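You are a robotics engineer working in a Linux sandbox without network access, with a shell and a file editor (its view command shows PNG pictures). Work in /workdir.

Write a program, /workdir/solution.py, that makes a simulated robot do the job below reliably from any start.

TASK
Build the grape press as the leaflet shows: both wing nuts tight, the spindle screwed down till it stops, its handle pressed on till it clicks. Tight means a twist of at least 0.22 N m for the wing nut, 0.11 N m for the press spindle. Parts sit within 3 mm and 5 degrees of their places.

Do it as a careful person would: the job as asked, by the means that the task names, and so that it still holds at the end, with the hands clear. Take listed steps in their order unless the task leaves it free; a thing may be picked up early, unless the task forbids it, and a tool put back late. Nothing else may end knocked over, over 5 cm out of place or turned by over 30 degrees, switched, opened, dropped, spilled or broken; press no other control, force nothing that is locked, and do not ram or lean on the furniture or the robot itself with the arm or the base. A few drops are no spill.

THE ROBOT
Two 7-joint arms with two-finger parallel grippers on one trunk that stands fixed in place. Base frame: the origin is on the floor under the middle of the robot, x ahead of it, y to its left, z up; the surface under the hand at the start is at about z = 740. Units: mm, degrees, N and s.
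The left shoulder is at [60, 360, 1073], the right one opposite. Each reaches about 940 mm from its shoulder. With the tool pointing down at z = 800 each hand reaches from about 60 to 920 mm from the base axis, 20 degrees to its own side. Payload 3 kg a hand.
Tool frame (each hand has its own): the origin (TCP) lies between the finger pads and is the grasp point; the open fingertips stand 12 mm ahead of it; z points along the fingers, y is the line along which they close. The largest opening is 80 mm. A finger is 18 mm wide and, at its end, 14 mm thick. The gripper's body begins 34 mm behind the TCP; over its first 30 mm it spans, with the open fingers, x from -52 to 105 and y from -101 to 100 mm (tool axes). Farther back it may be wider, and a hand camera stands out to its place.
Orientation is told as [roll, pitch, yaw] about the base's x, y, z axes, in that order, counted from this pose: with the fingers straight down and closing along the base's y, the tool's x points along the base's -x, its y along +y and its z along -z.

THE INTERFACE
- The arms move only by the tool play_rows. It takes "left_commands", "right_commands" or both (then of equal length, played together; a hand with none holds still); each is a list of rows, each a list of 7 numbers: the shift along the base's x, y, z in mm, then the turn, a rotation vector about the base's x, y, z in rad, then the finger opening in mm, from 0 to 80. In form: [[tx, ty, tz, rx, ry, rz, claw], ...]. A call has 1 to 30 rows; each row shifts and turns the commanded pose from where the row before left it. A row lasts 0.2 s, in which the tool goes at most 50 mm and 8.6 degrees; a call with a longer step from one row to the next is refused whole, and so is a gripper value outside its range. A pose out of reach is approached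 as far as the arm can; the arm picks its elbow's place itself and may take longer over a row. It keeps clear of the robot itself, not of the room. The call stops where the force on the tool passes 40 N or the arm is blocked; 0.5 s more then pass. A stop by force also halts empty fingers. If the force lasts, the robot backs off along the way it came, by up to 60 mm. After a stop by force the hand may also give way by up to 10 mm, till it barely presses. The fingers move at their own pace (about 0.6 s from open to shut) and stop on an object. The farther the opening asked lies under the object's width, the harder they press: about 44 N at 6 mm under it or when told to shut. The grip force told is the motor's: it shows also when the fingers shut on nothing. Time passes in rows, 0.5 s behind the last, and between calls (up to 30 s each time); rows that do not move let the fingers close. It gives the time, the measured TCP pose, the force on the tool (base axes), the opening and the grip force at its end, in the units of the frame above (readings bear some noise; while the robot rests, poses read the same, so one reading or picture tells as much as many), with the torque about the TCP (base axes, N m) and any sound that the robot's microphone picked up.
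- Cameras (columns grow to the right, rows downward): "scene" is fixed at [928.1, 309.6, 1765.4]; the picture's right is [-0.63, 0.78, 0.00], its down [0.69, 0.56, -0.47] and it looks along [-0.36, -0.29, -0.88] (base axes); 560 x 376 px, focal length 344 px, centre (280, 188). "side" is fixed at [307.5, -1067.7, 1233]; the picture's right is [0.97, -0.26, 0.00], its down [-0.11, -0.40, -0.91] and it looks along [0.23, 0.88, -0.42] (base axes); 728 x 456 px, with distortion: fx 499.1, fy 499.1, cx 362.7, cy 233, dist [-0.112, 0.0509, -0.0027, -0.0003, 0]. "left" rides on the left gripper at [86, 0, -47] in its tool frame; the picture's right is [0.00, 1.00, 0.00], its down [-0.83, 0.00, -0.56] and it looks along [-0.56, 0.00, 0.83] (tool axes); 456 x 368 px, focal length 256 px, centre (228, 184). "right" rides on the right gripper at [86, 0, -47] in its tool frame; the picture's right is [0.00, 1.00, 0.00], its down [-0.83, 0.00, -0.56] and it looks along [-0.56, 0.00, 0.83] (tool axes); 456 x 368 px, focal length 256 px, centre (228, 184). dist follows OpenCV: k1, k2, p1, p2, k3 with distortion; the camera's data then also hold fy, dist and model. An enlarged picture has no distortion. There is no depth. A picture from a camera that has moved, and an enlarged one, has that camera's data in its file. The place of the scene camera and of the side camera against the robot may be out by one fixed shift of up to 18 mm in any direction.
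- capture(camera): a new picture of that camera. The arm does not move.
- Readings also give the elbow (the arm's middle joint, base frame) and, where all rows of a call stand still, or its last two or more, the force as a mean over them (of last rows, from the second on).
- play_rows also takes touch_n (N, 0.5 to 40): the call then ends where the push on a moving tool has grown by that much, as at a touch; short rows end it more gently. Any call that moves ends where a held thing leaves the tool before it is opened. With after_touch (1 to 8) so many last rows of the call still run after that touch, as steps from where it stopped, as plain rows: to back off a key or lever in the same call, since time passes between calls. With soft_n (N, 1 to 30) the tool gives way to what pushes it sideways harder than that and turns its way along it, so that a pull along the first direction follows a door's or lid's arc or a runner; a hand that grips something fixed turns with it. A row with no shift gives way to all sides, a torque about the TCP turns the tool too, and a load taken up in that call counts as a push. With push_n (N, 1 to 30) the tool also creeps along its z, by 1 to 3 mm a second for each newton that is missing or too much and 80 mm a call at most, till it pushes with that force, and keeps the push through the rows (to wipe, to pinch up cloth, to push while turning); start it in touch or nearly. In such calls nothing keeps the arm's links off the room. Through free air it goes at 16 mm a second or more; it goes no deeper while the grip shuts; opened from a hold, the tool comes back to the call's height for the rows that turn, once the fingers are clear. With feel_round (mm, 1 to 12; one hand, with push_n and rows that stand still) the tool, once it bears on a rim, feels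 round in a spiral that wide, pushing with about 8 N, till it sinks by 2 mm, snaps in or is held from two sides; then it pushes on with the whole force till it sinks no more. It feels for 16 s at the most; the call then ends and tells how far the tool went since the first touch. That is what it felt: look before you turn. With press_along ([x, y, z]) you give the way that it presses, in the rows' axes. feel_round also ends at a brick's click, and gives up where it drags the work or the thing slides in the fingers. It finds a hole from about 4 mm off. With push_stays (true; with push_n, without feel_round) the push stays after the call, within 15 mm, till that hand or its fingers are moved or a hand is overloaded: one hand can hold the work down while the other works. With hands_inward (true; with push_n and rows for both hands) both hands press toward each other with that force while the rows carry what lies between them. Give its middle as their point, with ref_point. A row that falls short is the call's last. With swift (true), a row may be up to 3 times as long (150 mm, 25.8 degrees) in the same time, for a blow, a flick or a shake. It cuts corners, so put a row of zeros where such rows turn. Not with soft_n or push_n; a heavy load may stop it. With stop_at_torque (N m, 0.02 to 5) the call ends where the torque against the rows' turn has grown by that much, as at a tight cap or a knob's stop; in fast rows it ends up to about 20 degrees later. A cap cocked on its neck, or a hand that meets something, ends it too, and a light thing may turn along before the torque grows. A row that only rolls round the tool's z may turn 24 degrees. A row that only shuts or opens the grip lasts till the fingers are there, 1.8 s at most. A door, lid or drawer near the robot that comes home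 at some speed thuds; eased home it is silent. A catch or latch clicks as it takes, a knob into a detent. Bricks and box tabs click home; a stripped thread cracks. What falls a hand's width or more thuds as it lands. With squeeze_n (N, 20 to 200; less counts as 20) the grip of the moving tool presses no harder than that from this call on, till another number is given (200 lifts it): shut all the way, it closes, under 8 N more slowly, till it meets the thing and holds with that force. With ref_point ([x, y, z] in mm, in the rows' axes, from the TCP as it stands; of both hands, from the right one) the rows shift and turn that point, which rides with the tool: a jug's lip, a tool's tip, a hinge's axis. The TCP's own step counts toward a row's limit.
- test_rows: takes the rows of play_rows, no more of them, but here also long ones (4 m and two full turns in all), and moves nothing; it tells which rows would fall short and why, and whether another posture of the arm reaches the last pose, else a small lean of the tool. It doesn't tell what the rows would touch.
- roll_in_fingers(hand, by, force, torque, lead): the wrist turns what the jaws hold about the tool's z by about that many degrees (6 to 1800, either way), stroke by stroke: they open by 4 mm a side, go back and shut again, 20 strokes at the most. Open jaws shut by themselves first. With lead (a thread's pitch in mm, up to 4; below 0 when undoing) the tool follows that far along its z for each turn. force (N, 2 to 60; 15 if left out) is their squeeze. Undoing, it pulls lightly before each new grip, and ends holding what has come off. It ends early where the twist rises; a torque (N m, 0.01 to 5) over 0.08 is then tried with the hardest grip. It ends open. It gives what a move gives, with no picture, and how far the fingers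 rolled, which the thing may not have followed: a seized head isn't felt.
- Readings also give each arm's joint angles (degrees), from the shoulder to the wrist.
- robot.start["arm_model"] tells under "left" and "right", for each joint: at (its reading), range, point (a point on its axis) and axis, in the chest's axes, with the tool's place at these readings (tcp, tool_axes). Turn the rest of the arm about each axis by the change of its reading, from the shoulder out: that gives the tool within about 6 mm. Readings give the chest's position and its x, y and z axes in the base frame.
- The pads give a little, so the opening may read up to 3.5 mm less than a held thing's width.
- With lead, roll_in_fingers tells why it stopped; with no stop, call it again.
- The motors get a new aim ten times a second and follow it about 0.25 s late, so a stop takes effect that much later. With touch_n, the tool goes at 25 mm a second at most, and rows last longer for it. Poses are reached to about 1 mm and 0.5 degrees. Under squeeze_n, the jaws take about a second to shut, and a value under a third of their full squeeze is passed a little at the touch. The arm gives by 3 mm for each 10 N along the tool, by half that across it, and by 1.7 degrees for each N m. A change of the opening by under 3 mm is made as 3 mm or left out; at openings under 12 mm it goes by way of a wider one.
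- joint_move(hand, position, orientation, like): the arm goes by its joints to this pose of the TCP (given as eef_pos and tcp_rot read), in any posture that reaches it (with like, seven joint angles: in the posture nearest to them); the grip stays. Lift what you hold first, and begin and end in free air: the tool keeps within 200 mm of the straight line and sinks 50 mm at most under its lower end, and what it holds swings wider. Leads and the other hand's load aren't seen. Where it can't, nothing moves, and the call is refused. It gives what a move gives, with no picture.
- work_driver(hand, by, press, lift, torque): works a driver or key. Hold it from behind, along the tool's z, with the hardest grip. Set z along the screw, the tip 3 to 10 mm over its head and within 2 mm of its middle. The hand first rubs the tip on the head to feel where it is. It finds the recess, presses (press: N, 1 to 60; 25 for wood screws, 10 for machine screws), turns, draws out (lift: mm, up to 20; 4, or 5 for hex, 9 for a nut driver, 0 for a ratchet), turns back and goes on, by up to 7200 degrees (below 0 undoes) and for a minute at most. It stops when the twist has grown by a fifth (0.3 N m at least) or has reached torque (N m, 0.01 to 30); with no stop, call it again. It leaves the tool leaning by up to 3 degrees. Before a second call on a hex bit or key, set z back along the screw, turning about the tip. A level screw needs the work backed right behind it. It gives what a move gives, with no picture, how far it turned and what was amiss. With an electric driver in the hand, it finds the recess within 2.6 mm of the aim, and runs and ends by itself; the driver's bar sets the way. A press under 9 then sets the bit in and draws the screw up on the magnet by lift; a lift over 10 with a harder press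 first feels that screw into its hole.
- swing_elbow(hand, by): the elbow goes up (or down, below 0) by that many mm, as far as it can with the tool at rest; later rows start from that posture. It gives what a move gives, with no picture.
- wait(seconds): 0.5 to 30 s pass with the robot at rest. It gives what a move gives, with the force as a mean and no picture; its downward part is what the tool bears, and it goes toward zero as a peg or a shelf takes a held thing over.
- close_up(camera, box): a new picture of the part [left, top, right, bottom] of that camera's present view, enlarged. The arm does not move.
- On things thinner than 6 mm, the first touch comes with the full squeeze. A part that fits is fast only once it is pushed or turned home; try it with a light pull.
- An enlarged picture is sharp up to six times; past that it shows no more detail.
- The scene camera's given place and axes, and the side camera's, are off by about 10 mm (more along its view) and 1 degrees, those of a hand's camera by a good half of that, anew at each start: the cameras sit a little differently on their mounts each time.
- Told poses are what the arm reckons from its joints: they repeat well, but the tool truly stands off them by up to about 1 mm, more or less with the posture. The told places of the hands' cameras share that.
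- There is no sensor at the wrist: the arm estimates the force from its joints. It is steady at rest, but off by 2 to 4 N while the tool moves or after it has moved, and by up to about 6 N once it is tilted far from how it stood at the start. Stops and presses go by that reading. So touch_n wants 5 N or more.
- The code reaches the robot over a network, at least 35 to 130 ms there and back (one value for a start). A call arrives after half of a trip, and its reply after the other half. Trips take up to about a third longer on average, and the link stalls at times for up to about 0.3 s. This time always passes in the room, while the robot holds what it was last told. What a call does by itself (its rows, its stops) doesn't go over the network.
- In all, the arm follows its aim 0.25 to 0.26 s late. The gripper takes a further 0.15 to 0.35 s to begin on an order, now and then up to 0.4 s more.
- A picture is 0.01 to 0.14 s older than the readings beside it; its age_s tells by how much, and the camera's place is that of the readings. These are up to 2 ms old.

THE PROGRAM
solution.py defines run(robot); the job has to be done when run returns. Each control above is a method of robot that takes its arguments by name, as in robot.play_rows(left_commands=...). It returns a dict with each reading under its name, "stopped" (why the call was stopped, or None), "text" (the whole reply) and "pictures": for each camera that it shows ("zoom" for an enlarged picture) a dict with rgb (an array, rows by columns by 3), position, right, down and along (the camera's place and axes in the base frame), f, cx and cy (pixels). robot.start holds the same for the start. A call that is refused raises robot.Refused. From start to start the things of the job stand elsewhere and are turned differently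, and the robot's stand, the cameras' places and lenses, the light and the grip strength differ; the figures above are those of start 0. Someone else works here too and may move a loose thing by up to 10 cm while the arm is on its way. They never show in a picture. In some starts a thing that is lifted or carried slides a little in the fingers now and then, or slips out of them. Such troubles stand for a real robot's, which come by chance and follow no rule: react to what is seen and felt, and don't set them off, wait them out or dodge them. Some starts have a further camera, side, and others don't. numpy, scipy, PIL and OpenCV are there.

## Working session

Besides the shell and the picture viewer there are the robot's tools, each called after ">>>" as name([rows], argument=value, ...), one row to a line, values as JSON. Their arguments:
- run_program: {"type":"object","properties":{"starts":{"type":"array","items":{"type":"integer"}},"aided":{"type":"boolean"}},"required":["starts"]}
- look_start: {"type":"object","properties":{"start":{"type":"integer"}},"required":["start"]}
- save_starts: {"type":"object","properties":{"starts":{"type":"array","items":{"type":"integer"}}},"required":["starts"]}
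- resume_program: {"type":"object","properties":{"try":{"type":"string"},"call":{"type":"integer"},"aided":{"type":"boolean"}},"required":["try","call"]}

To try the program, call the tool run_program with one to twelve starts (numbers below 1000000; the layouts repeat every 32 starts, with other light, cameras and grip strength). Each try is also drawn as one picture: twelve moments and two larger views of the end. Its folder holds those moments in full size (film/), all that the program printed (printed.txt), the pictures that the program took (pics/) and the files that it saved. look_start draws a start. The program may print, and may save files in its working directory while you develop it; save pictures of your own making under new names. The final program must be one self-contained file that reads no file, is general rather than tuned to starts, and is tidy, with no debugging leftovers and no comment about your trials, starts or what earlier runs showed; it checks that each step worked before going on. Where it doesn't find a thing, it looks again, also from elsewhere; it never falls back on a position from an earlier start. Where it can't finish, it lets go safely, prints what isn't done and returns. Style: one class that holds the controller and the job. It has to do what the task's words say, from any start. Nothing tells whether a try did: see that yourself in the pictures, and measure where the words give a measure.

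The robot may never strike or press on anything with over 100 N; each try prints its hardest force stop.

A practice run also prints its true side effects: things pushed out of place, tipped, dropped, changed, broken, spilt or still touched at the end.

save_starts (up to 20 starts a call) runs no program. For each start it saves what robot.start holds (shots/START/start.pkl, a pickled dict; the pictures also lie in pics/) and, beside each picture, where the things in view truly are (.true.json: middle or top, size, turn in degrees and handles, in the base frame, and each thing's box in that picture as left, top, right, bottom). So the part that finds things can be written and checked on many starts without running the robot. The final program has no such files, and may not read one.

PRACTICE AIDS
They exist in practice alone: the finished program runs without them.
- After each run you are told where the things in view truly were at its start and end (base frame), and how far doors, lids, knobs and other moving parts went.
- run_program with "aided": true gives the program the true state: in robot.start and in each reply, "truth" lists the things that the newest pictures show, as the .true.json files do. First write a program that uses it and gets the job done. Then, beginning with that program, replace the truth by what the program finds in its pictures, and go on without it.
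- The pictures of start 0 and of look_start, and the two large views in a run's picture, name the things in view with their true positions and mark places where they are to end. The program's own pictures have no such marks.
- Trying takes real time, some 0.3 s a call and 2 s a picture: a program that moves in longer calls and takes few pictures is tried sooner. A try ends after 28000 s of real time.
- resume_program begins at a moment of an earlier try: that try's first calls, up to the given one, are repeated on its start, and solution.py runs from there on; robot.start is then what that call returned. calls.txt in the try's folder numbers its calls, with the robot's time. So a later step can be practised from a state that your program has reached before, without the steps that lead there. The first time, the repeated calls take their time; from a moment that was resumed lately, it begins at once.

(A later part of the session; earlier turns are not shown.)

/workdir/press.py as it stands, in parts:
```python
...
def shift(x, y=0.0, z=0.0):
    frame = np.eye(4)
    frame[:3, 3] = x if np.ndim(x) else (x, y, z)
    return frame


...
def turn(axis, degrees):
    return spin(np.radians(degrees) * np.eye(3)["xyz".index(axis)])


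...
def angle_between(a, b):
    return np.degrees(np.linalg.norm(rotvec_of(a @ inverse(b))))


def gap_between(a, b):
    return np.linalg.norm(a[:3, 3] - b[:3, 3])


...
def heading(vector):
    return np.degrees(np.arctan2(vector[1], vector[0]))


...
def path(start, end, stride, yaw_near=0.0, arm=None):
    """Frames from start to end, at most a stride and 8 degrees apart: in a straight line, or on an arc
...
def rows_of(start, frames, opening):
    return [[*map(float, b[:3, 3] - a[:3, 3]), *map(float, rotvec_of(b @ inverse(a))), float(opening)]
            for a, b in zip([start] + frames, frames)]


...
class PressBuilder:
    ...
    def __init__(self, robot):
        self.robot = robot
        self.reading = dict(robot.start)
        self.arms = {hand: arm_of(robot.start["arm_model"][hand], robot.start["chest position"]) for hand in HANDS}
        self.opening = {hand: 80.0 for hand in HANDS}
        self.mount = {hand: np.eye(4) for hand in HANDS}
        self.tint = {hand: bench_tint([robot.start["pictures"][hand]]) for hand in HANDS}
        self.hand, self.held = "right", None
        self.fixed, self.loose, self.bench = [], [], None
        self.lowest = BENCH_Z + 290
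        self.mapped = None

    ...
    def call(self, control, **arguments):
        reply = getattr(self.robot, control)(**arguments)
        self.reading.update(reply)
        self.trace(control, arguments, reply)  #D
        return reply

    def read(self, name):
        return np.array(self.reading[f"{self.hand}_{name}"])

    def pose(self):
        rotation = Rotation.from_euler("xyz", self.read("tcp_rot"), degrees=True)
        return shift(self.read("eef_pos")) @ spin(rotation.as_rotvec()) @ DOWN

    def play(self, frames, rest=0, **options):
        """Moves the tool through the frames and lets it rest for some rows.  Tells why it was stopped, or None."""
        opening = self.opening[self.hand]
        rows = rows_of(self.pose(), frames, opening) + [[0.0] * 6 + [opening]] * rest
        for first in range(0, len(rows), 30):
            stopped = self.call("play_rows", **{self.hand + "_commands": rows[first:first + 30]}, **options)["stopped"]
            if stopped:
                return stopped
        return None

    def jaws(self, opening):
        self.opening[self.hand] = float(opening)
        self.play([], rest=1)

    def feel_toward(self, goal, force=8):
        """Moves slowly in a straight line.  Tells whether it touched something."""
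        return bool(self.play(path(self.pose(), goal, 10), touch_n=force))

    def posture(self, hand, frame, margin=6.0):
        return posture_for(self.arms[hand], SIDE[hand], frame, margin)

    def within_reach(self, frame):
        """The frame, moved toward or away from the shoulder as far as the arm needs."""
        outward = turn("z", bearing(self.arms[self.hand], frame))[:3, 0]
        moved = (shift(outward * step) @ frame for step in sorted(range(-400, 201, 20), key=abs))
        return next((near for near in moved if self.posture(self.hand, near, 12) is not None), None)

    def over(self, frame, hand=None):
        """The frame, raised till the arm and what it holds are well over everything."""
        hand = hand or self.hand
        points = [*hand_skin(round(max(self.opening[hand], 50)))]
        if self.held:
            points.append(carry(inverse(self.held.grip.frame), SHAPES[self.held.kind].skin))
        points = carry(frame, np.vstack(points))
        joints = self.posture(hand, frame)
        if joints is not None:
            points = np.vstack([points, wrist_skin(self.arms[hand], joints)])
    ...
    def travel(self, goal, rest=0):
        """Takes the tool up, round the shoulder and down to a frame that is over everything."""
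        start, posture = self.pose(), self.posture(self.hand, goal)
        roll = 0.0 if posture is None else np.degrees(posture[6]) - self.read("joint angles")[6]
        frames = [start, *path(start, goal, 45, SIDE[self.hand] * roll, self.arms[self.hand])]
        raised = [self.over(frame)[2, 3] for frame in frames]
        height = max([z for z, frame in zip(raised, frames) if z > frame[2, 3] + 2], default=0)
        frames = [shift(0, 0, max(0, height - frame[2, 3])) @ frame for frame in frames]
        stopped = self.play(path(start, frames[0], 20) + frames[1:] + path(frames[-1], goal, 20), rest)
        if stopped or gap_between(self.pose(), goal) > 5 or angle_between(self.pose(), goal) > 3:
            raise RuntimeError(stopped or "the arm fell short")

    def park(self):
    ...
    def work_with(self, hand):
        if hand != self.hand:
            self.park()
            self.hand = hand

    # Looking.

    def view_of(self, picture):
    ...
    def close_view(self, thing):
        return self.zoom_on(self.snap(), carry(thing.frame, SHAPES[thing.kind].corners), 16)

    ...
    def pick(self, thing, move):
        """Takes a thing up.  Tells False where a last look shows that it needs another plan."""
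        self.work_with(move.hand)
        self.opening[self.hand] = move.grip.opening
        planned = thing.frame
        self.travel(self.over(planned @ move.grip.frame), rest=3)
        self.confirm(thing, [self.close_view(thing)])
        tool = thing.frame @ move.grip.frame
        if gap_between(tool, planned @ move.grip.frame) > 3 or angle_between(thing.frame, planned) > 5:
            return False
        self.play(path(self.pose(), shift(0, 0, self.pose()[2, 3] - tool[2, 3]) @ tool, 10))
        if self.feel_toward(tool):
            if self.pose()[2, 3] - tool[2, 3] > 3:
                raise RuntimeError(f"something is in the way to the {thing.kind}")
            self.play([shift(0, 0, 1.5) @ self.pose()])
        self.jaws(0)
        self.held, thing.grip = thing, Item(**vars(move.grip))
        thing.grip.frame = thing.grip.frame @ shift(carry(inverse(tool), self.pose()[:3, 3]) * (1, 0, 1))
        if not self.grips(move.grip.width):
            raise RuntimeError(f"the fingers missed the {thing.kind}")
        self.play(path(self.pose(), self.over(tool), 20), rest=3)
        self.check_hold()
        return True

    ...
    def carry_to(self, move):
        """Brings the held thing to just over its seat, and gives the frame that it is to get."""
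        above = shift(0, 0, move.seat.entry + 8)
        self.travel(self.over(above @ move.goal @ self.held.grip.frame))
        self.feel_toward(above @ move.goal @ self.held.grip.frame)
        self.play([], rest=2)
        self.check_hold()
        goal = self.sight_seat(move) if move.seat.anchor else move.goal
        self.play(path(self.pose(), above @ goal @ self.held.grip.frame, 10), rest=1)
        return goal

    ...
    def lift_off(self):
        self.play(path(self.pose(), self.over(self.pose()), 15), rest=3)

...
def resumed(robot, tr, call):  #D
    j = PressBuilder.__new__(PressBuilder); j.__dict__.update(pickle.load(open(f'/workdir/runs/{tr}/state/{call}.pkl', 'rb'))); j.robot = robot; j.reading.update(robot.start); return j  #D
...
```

```bash
cd /workdir; cat > solution.py <<'E'
import sys,os; sys.path.insert(0,'/workdir')
os.environ['OMP_NUM_THREADS']='1'
from press import *
def run(robot):
    j=resumed(robot,'013_start25',488)
    p0=j.pose(); lead=1.25; total=0
    def roll(by,step,down=0,rest=0,**o):
        p=j.pose(); n=int(np.ceil(abs(by)/step))
        return j.play([shift(0,0,-(by*lead/360+down)*k/n)@p@turn('z',by*k/n) for k in range(1,n+1)],rest,**o)
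    def back():
        j.jaws(48); p=j.pose(); g=shift(p0[:3,3]-(0,0,total*lead/360)-p[:3,3])
        j.play([shift(g[:3,3]*k/8)@p@turn('z',-22.5*k) for k in range(1,9)],1); j.jaws(0)
    try:
        for k in range(16):
            y0=heading(j.pose()[:,0])
            s=roll(110 if k==0 else 180,15 if k<9 else 6,1.0 if k==0 else 0,stop_at_torque=0.3)
            total+=(y0-heading(j.pose()[:,0])+20)%360-20
            j.note(f'stroke {k} total {total:.0f} z {j.pose()[2,3]:.1f} T {j.read("ft_torque")} F {j.read("force")} gap {j.read("finger_gap")} {str(s)[:20]}')
            if s and k>8: break
            if not s: back()
        j.save()
        for k in range(36):
            roll(1 if k<16 else 3,4,rest=2); j.note(f'yaw {heading(j.pose()[:,0]):.1f} T {j.read("ft_torque")} gap {j.read("finger_gap")} '+str(j.reading.get('sound','')))
        j.close_view(j.held)
    except Exception: j.note(traceback.format_exc()); print(traceback.format_exc()[-300:])
E
```

```text
(no output)
```

>>> resume_program(try="013_start25", call=488)

```text
start 25: the program ran to its end; ended at 750 s after 72 calls; force stops 1, the hardest at 40 N; side effects: gp nut2 is still touched; picture: runs/017_start25/film.png
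truly, at the start (base frame, mm): oak stave middle [628.0, 386.0, 787.0], turned 62.0 degrees; oak stave middle [682.0, 176.0, 787.0], turned -115.0 degrees; oak stave middle [367.0, 222.0, 787.0], turned 94.0 degrees; oak stave middle [765.0, 189.0, 787.0], turned -124.0 degrees; oak stave middle [685.0, 388.0, 787.0], turned -3.0 degrees; oak stave middle [431.0, 191.0, 787.0], turned -74.0 degrees; oak stave middle [378.0, 163.0, 787.0], turned 43.0 degrees; oak stave middle [415.0, 324.0, 787.0], turned 90.0 degrees; wooden ram middle [459.0, 101.0, 781.0], turned -106.0 degrees; iron hoop middle [650.0, -185.0, 748.0], turned -1.0 degrees; spacer sleeve middle [475.0, -39.0, 758.0], turned 149.0 degrees; spacer sleeve middle [496.0, 8.0, 758.0], turned -10.0 degrees; oak crossbeam middle [475.0, -349.0, 752.0], turned 62.0 degrees; wing nut middle [728.0, 20.0, 750.0], turned 22.0 degrees; wing nut middle [832.0, -44.0, 750.0], turned -59.0 degrees; press spindle middle [636.0, -193.0, 751.0], turned 66.0 degrees
truly, at the end (base frame, mm): oak stave middle [633.0, 31.0, 829.0], turned 67.0 degrees; oak stave middle [541.0, 30.0, 830.0], turned -67.0 degrees; oak stave middle [367.0, 222.0, 787.0], turned 94.0 degrees; oak stave middle [606.0, 96.0, 829.0], turned -23.0 degrees; oak stave middle [568.0, 96.0, 829.0], turned 23.0 degrees; oak stave middle [633.0, 69.0, 829.0], turned -67.0 degrees; oak stave middle [606.0, 4.0, 829.0], turned -157.0 degrees; oak stave middle [541.0, 69.0, 829.0], turned 68.0 degrees; wooden ram middle [587.0, 50.0, 845.0], turned 105.0 degrees; iron hoop middle [587.0, 50.0, 869.0], turned -90.0 degrees; spacer sleeve middle [587.0, 148.0, 873.0], turned -49.0 degrees; spacer sleeve middle [586.0, -48.0, 873.0], turned -9.0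 degrees; oak crossbeam middle [587.0, 49.0, 903.0], turned 90.0 degrees; wing nut middle [728.0, 20.0, 750.0], turned 22.0 degrees; wing nut middle [587.0, -48.0, 922.0], turned 89.0 degrees; press spindle middle [636.0, -193.0, 751.0], turned 66.0 degrees
```

```bash
cd /workdir/runs/017_start25; cat log.txt | cut -c1-120; grep -v "^==\|joints allow\|^stopped" text.txt | sort | uniq -c | head
```

```text
489 634 stroke 0 total 110 z 932.1 T [-0.1  -0.14  0.09] F [-2.9  1.7  2.7] gap 37.1 None
493 642 stroke 1 total 290 z 931.6 T [-0.23 -0.18  0.09] F [-1.8  0.5  0.6] gap 37.1 None
497 650 stroke 2 total 470 z 930.7 T [0.09 0.02 0.14] F [-2.3  1.1  1. ] gap 37.1 None
501 658 stroke 3 total 651 z 929.9 T [-0.4   0.13  0.12] F [-0.4  3.9  1.6] gap 37.1 None
505 667 stroke 4 total 831 z 929.1 T [-0.1  -0.15  0.16] F [-8.6  4.8  1.9] gap 37.1 None
509 676 stroke 5 total 1010 z 929.5 T [-0.14 -0.09  0.19] F [-9.8  5.   1.8] gap 37.1 None
513 686 stroke 6 total 1190 z 926.9 T [-0.04  0.    0.07] F [-19.4   4.8   3.6] gap 37.1 None
517 694 stroke 7 total 1264 z 928.0 T [-0.11 -0.23  0.18] F [-6.9 -1.5  2.1] gap 37.1 stopped in row 6 (ri
518 698 stroke 8 total 1444 z 928.0 T [-0.26 -0.17  0.1 ] F [ 2.4 22.8  1.2] gap 37.1 None
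522 708 stroke 9 total 1514 z 924.6 T [-0.42 -0.28  0.13] F [-4.1  1.9 -1.2] gap 24.8 stopped in row 13 (r
522 708 STATE
523 709 yaw -164.6 T [-0.41 -0.2   0.22] gap 24.8 
524 710 yaw -165.5 T [-0.32 -0.19  0.15] gap 24.8 
525 711 yaw -166.5 T [-0.49 -0.28  0.3 ] gap 24.8 
526 712 yaw -167.5 T [-0.62 -0.38  0.25] gap 24.8 
527 714 yaw -168.3 T [-0.63 -0.35  0.3 ] gap 24.8 
528 715 yaw -169.6 T [-0.74 -0.23  0.19] gap 24.8 
529 716 yaw -170.3 T [-0.69 -0.15  0.16] gap 24.8 
530 717 yaw -171.6 T [-0.78 -0.28  0.22] gap 24.8 
531 718 yaw -172.2 T [-0.85 -0.33  0.23] gap 24.8 
532 720 yaw -173.4 T [-0.73 -0.24  0.17] gap 24.8 
533 721 yaw -174.7 T [-0.65 -0.17  0.24] gap 24.8 
534 722 yaw -175.3 T [-0.77 -0.16  0.19] gap 24.8 
535 723 yaw -176.3 T [-0.6  -0.22  0.23] gap 24.8 
536 724 yaw -177.4 T [-0.59 -0.21  0.23] gap 24.5 
537 725 yaw -178.2 T [-0.61 -0.23  0.21] gap 24.5 
538 726 yaw -179.2 T [-0.7  -0.08  0.32] gap 24.5 
539 728 yaw 177.8 T [-0.85  0.04  0.24] gap 24.5 
540 729 yaw 174.8 T [-0.5  -0.05  0.34] gap 24.5 
541 730 yaw 171.9 T [-0.51 -0.06  0.41] gap 24.5 
542 731 yaw 168.8 T [-0.46 -0.05  0.27] gap 24.5 
543 733 yaw 165.5 T [-0.27  0.1   0.13] gap 0.0 
544 734 yaw 162.5 T [-0.08  0.12  0.21] gap 0.0 
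545 735 yaw 159.4 T [-0.15 -0.07  0.15] gap 0.0 
546 736 yaw 156.8 T [-0.05  0.08  0.14] gap 0.0 
547 737 yaw 153.6 T [-0.17  0.12  0.19] gap 0.0 
548 739 yaw 150.6 T [0.04 0.02 0.17] gap 0.0 
549 740 yaw 147.7 T [0.04 0.01 0.17] gap 0.0 
550 741 yaw 144.7 T [-0.19  0.09  0.25] gap 0.0 
551 742 yaw 142.0 T [0.03 0.02 0.19] gap 0.0 
552 743 yaw 138.9 T [0.14 0.01 0.19] gap 0.0 
553 744 yaw 135.9 T [ 0.   -0.13  0.23] gap 0.0 
554 746 yaw 132.7 T [0.01 0.02 0.13] gap 0.0 
555 747 yaw 129.8 T [0.06 0.01 0.18] gap 0.0 
556 748 yaw 127.2 T [ 0.08 -0.07  0.13] gap 0.0 
557 749 yaw 124.1 T [ 0.08 -0.02  0.11] gap 0.0 
558 750 yaw 121.0 T [ 0.04 -0.1   0.12] gap 0.0 
     37 stops so far: 1, the hardest at 40 N
```

```bash
cd /workdir/runs/017_start25; sed -n 17,36p trace.txt | sed "s/play_rows//; s/_commands//; s/stop_at_torque/st/" | cut -c1-215; grep -B1 -A3 "^== 522" text.txt | cut -c1-400
```

```text
505 667.0  {'right': 12, 'st': 0.3} | [585.9, -47.6, 929.1] [-0.2, -0.8, -20.2] F[-8.6, 4.8, 1.9] T[-0.1, -0.15, 0.16] gap 37.1 J[63, 24, -34, 113, 17, 48, 40] | None
506 668.6  {'right': 1} | [585.9, -47.6, 929.0] [-0.2, -0.8, -20.3] F[-1.1, -0.4, -0.6] T[-0.08, -0.12, 0.11] gap 48.2 J[63, 24, -34, 113, 17, 48, 40] | None
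507 671.0  {'right': 9} | [588.8, -51.9, 929.8] [0.2, 0.9, 159.6] F[0.1, -0.9, -0.5] T[-0.02, -0.02, 0.07] gap 48.2 J[37, 20, -7, 113, 2, 46, -131] | None
508 672.7  {'right': 1} | [589.2, -48.9, 930.2] [0.1, 0.7, 159.6] F[3.7, 5.2, -0.5] T[0.08, 0.0, 0.15] gap 37.1 J[37, 21, -7, 113, 2, 46, -131] | None
509 676.0  {'right': 12, 'st': 0.3} | [584.7, -47.2, 929.5] [0.0, -0.4, -20.0] F[-9.8, 5.0, 1.8] T[-0.14, -0.09, 0.19] gap 37.1 J[62, 24, -33, 113, 17, 48, 40] | None
510 677.6  {'right': 1} | [584.6, -47.2, 929.5] [0.0, -0.5, -20.2] F[-0.4, -1.6, -1.4] T[-0.05, -0.04, 0.2] gap 48.2 J[62, 24, -33, 113, 17, 48, 40] | None
511 680.0  {'right': 9} | [591.3, -53.0, 927.5] [0.1, 0.5, 159.9] F[-0.2, -0.5, -0.4] T[-0.14, 0.09, 0.1] gap 48.2 J[36, 21, -6, 113, 2, 46, -131] | None
512 681.7  {'right': 1} | [591.7, -49.8, 928.1] [-0.1, 0.5, 160.0] F[2.1, 6.2, 0.2] T[0.09, -0.15, -0.01] gap 37.1 J[36, 21, -6, 112, 2, 46, -131] | None
513 686.3  {'right': 12, 'st': 0.3} | [583.4, -46.7, 926.9] [0.3, -0.4, -19.9] F[-19.4, 4.8, 3.6] T[-0.04, 0.0, 0.07] gap 37.1 J[62, 24, -32, 113, 17, 47, 40] | None
514 687.6  {'right': 1} | [583.3, -46.7, 926.9] [0.2, -0.4, -20.0] F[0.2, -2.0, -1.5] T[0.06, -0.05, 0.07] gap 48.2 J[62, 24, -32, 113, 17, 47, 40] | None
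515 690.0  {'right': 9} | [594.5, -54.8, 928.2] [-0.2, 0.3, 159.9] F[-0.3, -0.1, -1.4] T[-0.11, -0.02, 0.03] gap 48.2 J[34, 21, -5, 112, 2, 46, -132] | None
516 691.7  {'right': 1} | [595.2, -51.2, 928.6] [-0.4, 0.2, 159.9] F[1.0, 6.6, 1.3] T[0.03, -0.14, 0.1] gap 37.1 J[34, 21, -4, 112, 2, 46, -132] | None
517 693.9  {'right': 12, 'st': 0.3} | [586.4, -56.8, 928.0] [0.6, -0.3, 85.8] F[-6.9, -1.5, 2.1] T[-0.11, -0.23, 0.18] gap 37.1 J[44, 21, -15, 114, 8, 47, -62] | stopped in row 6 (right hand): the torque grew by the
518 697.7  {'right': 12, 'st': 0.3} | [587.0, -45.7, 928.0] [-0.4, 0.5, -93.8] F[2.4, 22.8, 1.2] T[-0.26, -0.17, 0.1] gap 37.1 J[70, 28, -43, 112, 25, 50, 108] | None
519 699.3  {'right': 1} | [587.3, -46.0, 928.1] [-0.4, 0.4, -93.8] F[-1.9, 0.8, 1.1] T[-0.26, -0.15, 0.21] gap 48.2 J[70, 28, -43, 111, 25, 50, 108] | None
520 701.7  {'right': 9} | [586.9, -58.5, 925.6] [0.2, -0.4, 85.8] F[-0.5, 0.3, -0.5] T[-0.14, -0.09, 0.15] gap 48.2 J[43, 21, -14, 114, 8, 46, -61] | None
521 703.4  {'right': 1} | [580.6, -58.7, 924.6] [0.2, -0.3, 86.0] F[-16.9, -3.4, 0.4] T[-0.05, -0.15, 0.25] gap 25.6 J[44, 20, -14, 115, 7, 46, -61] | None
522 707.8  {'right': 30, 'st': 0.3} | [574.3, -45.7, 924.6] [-0.6, 0.4, 16.2] F[-4.1, 1.9, -1.2] T[-0.42, -0.28, 0.13] gap 24.8 J[55, 22, -25, 114, 12, 47, 8] | stopped in row 13 (right hand): the force on the tool 
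523 709.0  {'right': 3} | [574.4, -45.5, 924.7] [-0.7, 0.5, 15.4] F[-5.7, 0.9, 0.9] T[-0.41, -0.2, 0.22] gap 24.8 J[55, 22, -25, 114, 12, 47, 8] | None
524 710.1  {'right': 3} | [574.4, -45.3, 924.7] [-0.8, 0.6, 14.5] F[-5.1, 0.4, 0.9] T[-0.32, -0.19, 0.15] gap 24.8 J[55, 22, -25, 114, 12, 47, 9] | None
right joints allow a turn about the tool's z of: [210.0, -160.0]
== 522
right joints allow a turn about the tool's z of: [140.0, -230.0]
stops so far: 1, the hardest at 40 N
stopped in row 13 (right hand): the force on the tool passed its limit at 40 N (the readings are from after the stop); the commanded pose is now the measured one
```

```bash
cd /workdir; python - <<'E'
s=open('src/g_robot.py').read()
a=s.index('    def play(self'); b=s.index('    def posture(self')
s=s[:a]+'''    def play(self, frames, rest=0, **options):
        """Moves the tool's aim through the frames and lets it rest for some rows.  Tells why it was stopped, or None."""
        opening = self.opening[self.hand]
        rows = rows_of(self.aim, frames, opening) + [[0.0] * 6 + [opening]] * rest
        for first in range(0, len(rows), 30):
            stopped = self.call("play_rows", **{self.hand + "_commands": rows[first:first + 30]}, **options)["stopped"]
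            if stopped:
                self.aim = self.pose()
                return stopped
        self.aim = self.pose() if "push_n" in options else [self.aim, *frames][-1]
        return None

    def jaws(self, opening):
        self.opening[self.hand] = float(opening)
        self.play([], rest=1)

    def feel_toward(self, goal, force=8):
        """Moves slowly in a straight line.  Tells whether it touched something."""
        return bool(self.play(path(self.aim, goal, 10), touch_n=force))

    def glide(self, frames, rest=0):
        """Moves through free air, and raises where the tool does not arrive."""
        goal = frames[-1]
        for _ in range(3):
            stopped = self.play(frames, rest)
            if stopped:
                raise RuntimeError(stopped)
            if gap_between(self.pose(), goal) < 1.8 and angle_between(self.pose(), goal) < 1.2:
                return
            self.aim = self.pose()
            if gap_between(self.aim, goal) > 12 or angle_between(self.aim, goal) > 8:
                break
            frames = path(self.aim, goal, 10)
        raise RuntimeError("the arm fell short")

'''+s[b:]
s=s.replace('''        start, posture = self.pose(), self.posture(self.hand, goal)''','''        start, posture = self.aim, self.posture(self.hand, goal)''')
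s=s.replace('''        stopped = self.play(path(start, frames[0], 20) + frames[1:] + path(frames[-1], goal, 20), rest)
        if stopped or gap_between(self.pose(), goal) > 5 or angle_between(self.pose(), goal) > 3:
            raise RuntimeError(stopped or "the arm fell short")
''','''        self.glide(path(start, frames[0], 20) + frames[1:] + path(frames[-1], goal, 20), rest)
''')
s=s.replace('''            self.hand = hand

''','''            self.hand = hand
            self.aim = self.pose()

''')
s=s.replace('''        self.hand, self.held = "right", None
''','''        self.hand, self.held = "right", None
        self.aim = self.pose()
''')
open('src/g_robot.py','w').write(s)
s=open('src/i_handle.py').read()
s=s.replace("self.play(path(self.pose(), shift(0, 0, self.pose()[2, 3] - tool[2, 3]) @ tool, 10))","self.glide(path(self.aim, shift(0, 0, self.aim[2, 3] - tool[2, 3]) @ tool, 10))")
s=s.replace("self.play([shift(0, 0, 1.5) @ self.pose()])","self.play([shift(0, 0, 1.5) @ self.aim])")
s=s.replace("self.play(path(self.pose(), self.over(tool), 20), rest=3)","self.glide(path(self.aim, self.over(tool), 20), rest=3)")
s=s.replace("self.play(path(self.pose(), above @ goal @ self.held.grip.frame, 10), rest=1)","self.glide(path(self.aim, above @ goal @ self.held.grip.frame, 10))")
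s=s.replace("self.play(path(self.pose(), self.over(self.pose()), 15), rest=3)","self.glide(path(self.aim, self.over(self.aim), 15), rest=3)")
open('src/i_handle.py','w').write(s)
E
cat > solution.py <<'E'
import sys,os; sys.path.insert(0,'/workdir')
os.environ['OMP_NUM_THREADS']='1'
from press import *
def run(robot):
    j=resumed(robot,'013_start25',488); j.aim=j.pose()
    lead=1.25; total=0
    def roll(by,step,down=0,rest=0,**o):
        p=j.aim; n=int(np.ceil(abs(by)/step))
        return j.play([shift(0,0,-(max(by,0)*lead/360+down)*k/n)@p@turn('z',by*k/n) for k in range(1,n+1)],rest,**o)
    try:
        for k in range(16):
            y0=heading(j.pose()[:,0])
            s=roll(110 if k==0 else 180,15 if k<9 else 6,1.0 if k==0 else 0,stop_at_torque=0.3)
            total+=(y0-heading(j.pose()[:,0])+20)%360-20
            j.note(f'stroke {k} total {total:.0f} p {j.read("eef_pos")} T {j.read("ft_torque")} F {j.read("force")} gap {j.read("finger_gap")} {str(s)[:20]}')
            if s and k>8: break
            if not s: j.jaws(48); roll(-180,23,-1.0 if k==0 else 0); j.jaws(0)
        j.save()
        for k in range(30):
            roll(1 if k<14 else 3,4,rest=2); j.note(f'yaw {heading(j.pose()[:,0]):.1f} T {j.read("ft_torque")} gap {j.read("finger_gap")} '+str(j.reading.get('sound','')))
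        j.close_view(j.held)
    except Exception: j.note(traceback.format_exc()); print(traceback.format_exc()[-300:])
E
python -c "import dev"
```

```text
(no output)
```

>>> resume_program(try="013_start25", call=488)

```text
start 25: the program ran to its end; ended at 786 s after 81 calls; force stops 0; side effects: gp nut2 is still touched; picture: runs/018_start25/film.png
truly, at the start (base frame, mm): oak stave middle [628.0, 386.0, 787.0], turned 62.0 degrees; oak stave middle [682.0, 176.0, 787.0], turned -115.0 degrees; oak stave middle [367.0, 222.0, 787.0], turned 94.0 degrees; oak stave middle [765.0, 189.0, 787.0], turned -124.0 degrees; oak stave middle [685.0, 388.0, 787.0], turned -3.0 degrees; oak stave middle [431.0, 191.0, 787.0], turned -74.0 degrees; oak stave middle [378.0, 163.0, 787.0], turned 43.0 degrees; oak stave middle [415.0, 324.0, 787.0], turned 90.0 degrees; wooden ram middle [459.0, 101.0, 781.0], turned -106.0 degrees; iron hoop middle [650.0, -185.0, 748.0], turned -1.0 degrees; spacer sleeve middle [475.0, -39.0, 758.0], turned 149.0 degrees; spacer sleeve middle [496.0, 8.0, 758.0], turned -10.0 degrees; oak crossbeam middle [475.0, -349.0, 752.0], turned 62.0 degrees; wing nut middle [728.0, 20.0, 750.0], turned 22.0 degrees; wing nut middle [832.0, -44.0, 750.0], turned -59.0 degrees; press spindle middle [636.0, -193.0, 751.0], turned 66.0 degrees
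truly, at the end (base frame, mm): oak stave middle [633.0, 31.0, 829.0], turned 67.0 degrees; oak stave middle [541.0, 30.0, 830.0], turned -67.0 degrees; oak stave middle [367.0, 222.0, 787.0], turned 94.0 degrees; oak stave middle [606.0, 96.0, 829.0], turned -23.0 degrees; oak stave middle [568.0, 96.0, 829.0], turned 23.0 degrees; oak stave middle [633.0, 69.0, 829.0], turned -67.0 degrees; oak stave middle [606.0, 4.0, 829.0], turned -157.0 degrees; oak stave middle [541.0, 69.0, 829.0], turned 68.0 degrees; wooden ram middle [587.0, 50.0, 845.0], turned 105.0 degrees; iron hoop middle [587.0, 50.0, 869.0], turned -90.0 degrees; spacer sleeve middle [587.0, 148.0, 873.0], turned -49.0 degrees; spacer sleeve middle [586.0, -48.0, 873.0], turned -9.0 degrees; oak crossbeam middle [587.0, 50.0, 903.0], turned 90.0 degrees; wing nut middle [728.0, 20.0, 750.0], turned 22.0 degrees; wing nut middle [587.0, -48.0, 919.0], turned -166.0 degrees; press spindle middle [636.0, -193.0, 751.0], turned 66.0 degrees
```

```bash
cd /workdir/runs/018_start25; cat log.txt | cut -c1-130; grep -v "^==\|joints allow\|^stopped" text.txt | sort | uniq -c | head
```

```text
489 634 stroke 0 total 110 p [586.4 -47.8 932.1] T [-0.1  -0.15  0.08] F [-1.8 -0.2  3. ] gap 37.1 None
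493 642 stroke 1 total 290 p [587.6 -48.2 931. ] T [ 0.12 -0.25  0.08] F [-1.5 -2.5  0.1] gap 37.1 None
497 650 stroke 2 total 470 p [586.5 -48.  930.4] T [ 0.12 -0.03  0.13] F [-0.5 -1.5  1.2] gap 37.1 None
501 658 stroke 3 total 651 p [586.7 -48.  928.7] T [-0.27 -0.1   0.18] F [-1.9 -1.2  1.5] gap 37.1 None
505 666 stroke 4 total 831 p [587.1 -48.1 927.6] T [-0.16  0.07  0.11] F [-0.9  0.   2.1] gap 37.1 None
509 674 stroke 5 total 1011 p [586.7 -47.9 926.8] T [0.11 0.09 0.19] F [-0.4 -1.8  2.3] gap 37.1 None
513 682 stroke 6 total 1192 p [586.8 -47.9 925.4] T [-0.02 -0.04  0.14] F [-2.4 -1.4  2.9] gap 37.1 None
517 692 stroke 7 total 1372 p [586.9 -47.9 923.7] T [-0.14 -0.07  0.12] F [-0.8  0.8 -1. ] gap 38.2 None
521 700 stroke 8 total 1552 p [586.7 -48.1 923. ] T [-0.17 -0.08  0.13] F [-2.1 -1.5  2.4] gap 38.2 None
525 712 stroke 9 total 1732 p [586.8 -48.  921.3] T [ 0.05 -0.01  0.12] F [ 0.2 -1.2  0. ] gap 38.2 None
529 729 stroke 10 total 1912 p [587.  -48.  921.6] T [-0.14 -0.18  0.13] F [-2.  -0.1 -1.5] gap 38.2 None
533 742 stroke 11 total 2092 p [586.6 -48.  921.5] T [-0.05 -0.09  0.12] F [-1.3  2.5 -2.2] gap 38.2 None
537 750 stroke 12 total 2152 p [587.  -48.3 921.8] T [-0.15  0.25 -0.01] F [-0.3  0.6 -1.1] gap 37.1 stopped in row 11 (r
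537 750 STATE
538 752 yaw -81.2 T [-0.04  0.07  0.42] gap 37.1 
539 753 yaw -82.0 T [ 0.02 -0.49  0.23] gap 37.1 
540 754 yaw -83.2 T [-0.11  0.26  0.28] gap 37.1 
541 755 yaw -83.9 T [0.   0.   0.46] gap 37.1 
542 756 yaw -85.3 T [-0.24 -0.16  0.19] gap 37.1 
543 758 yaw -86.0 T [-0.14 -0.45  0.42] gap 37.1 
544 759 yaw -87.0 T [-0.11 -0.55  0.26] gap 37.1 
545 760 yaw -87.8 T [-0.14  0.22  0.43] gap 37.1 
546 761 yaw -88.9 T [-0.18 -0.49  0.37] gap 37.1 
547 762 yaw -89.8 T [-0.16  0.3   0.38] gap 37.1 
548 763 yaw -91.0 T [-0.09 -0.27  0.55] gap 37.1 
549 764 yaw -91.8 T [-0.12 -0.49  0.29] gap 37.1 
550 766 yaw -92.9 T [-0.15  0.38  0.31] gap 37.1 
551 767 yaw -94.0 T [-0.14 -0.31  0.6 ] gap 37.1 
552 768 yaw -96.7 T [-0.15 -0.45  0.58] gap 36.7 
553 769 yaw -100.2 T [-0.11  0.17  0.33] gap 36.7 
554 770 yaw -103.3 T [-0.18 -0.09  0.31] gap 36.7 
555 772 yaw -106.5 T [-0.2   0.01 -0.05] gap 36.4 
556 773 yaw -109.5 T [-0.18 -0.51 -0.02] gap 36.0 
557 774 yaw -112.5 T [-0.06  0.07 -0.09] gap 35.6 
558 775 yaw -115.5 T [-0.01  0.25 -0.06] gap 34.9 
559 776 yaw -118.6 T [-0.3  -0.41 -0.05] gap 34.2 
560 777 yaw -121.7 T [-0.15 -0.3  -0.29] gap 33.1 
561 778 yaw -124.5 T [-0.03 -0.06  0.12] gap 15.8 
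562 780 yaw -127.4 T [-0.12  0.06  0.13] gap 15.8 
563 781 yaw -130.2 T [-0.19 -0.07  0.17] gap 15.8 
564 782 yaw -133.4 T [-0.21 -0.15  0.13] gap 15.5 
565 783 yaw -136.5 T [-0.21  0.04  0.05] gap 15.1 
566 784 yaw -139.3 T [-0.09 -0.05  0.15] gap 15.1 
567 786 yaw -142.2 T [-0.16 -0.11  0.24] gap 15.1 
```

```bash
cd /workdir && ls && wc -l src/*.py
```

```text
__pycache__
data
dev.py
lib.py
pics
press.py
runs
shots
solution.py
src
start0
tmp
tools_mont.py
  165 src/a_geom.py
   84 src/b_shapes.py
  244 src/c_vision.py
  255 src/d_detect.py
  135 src/e_arm.py
  142 src/f_plan.py
  301 src/g_robot.py
  109 src/h_job.py
  104 src/i_handle.py
   23 src/z_dev.py
 1562 total
```

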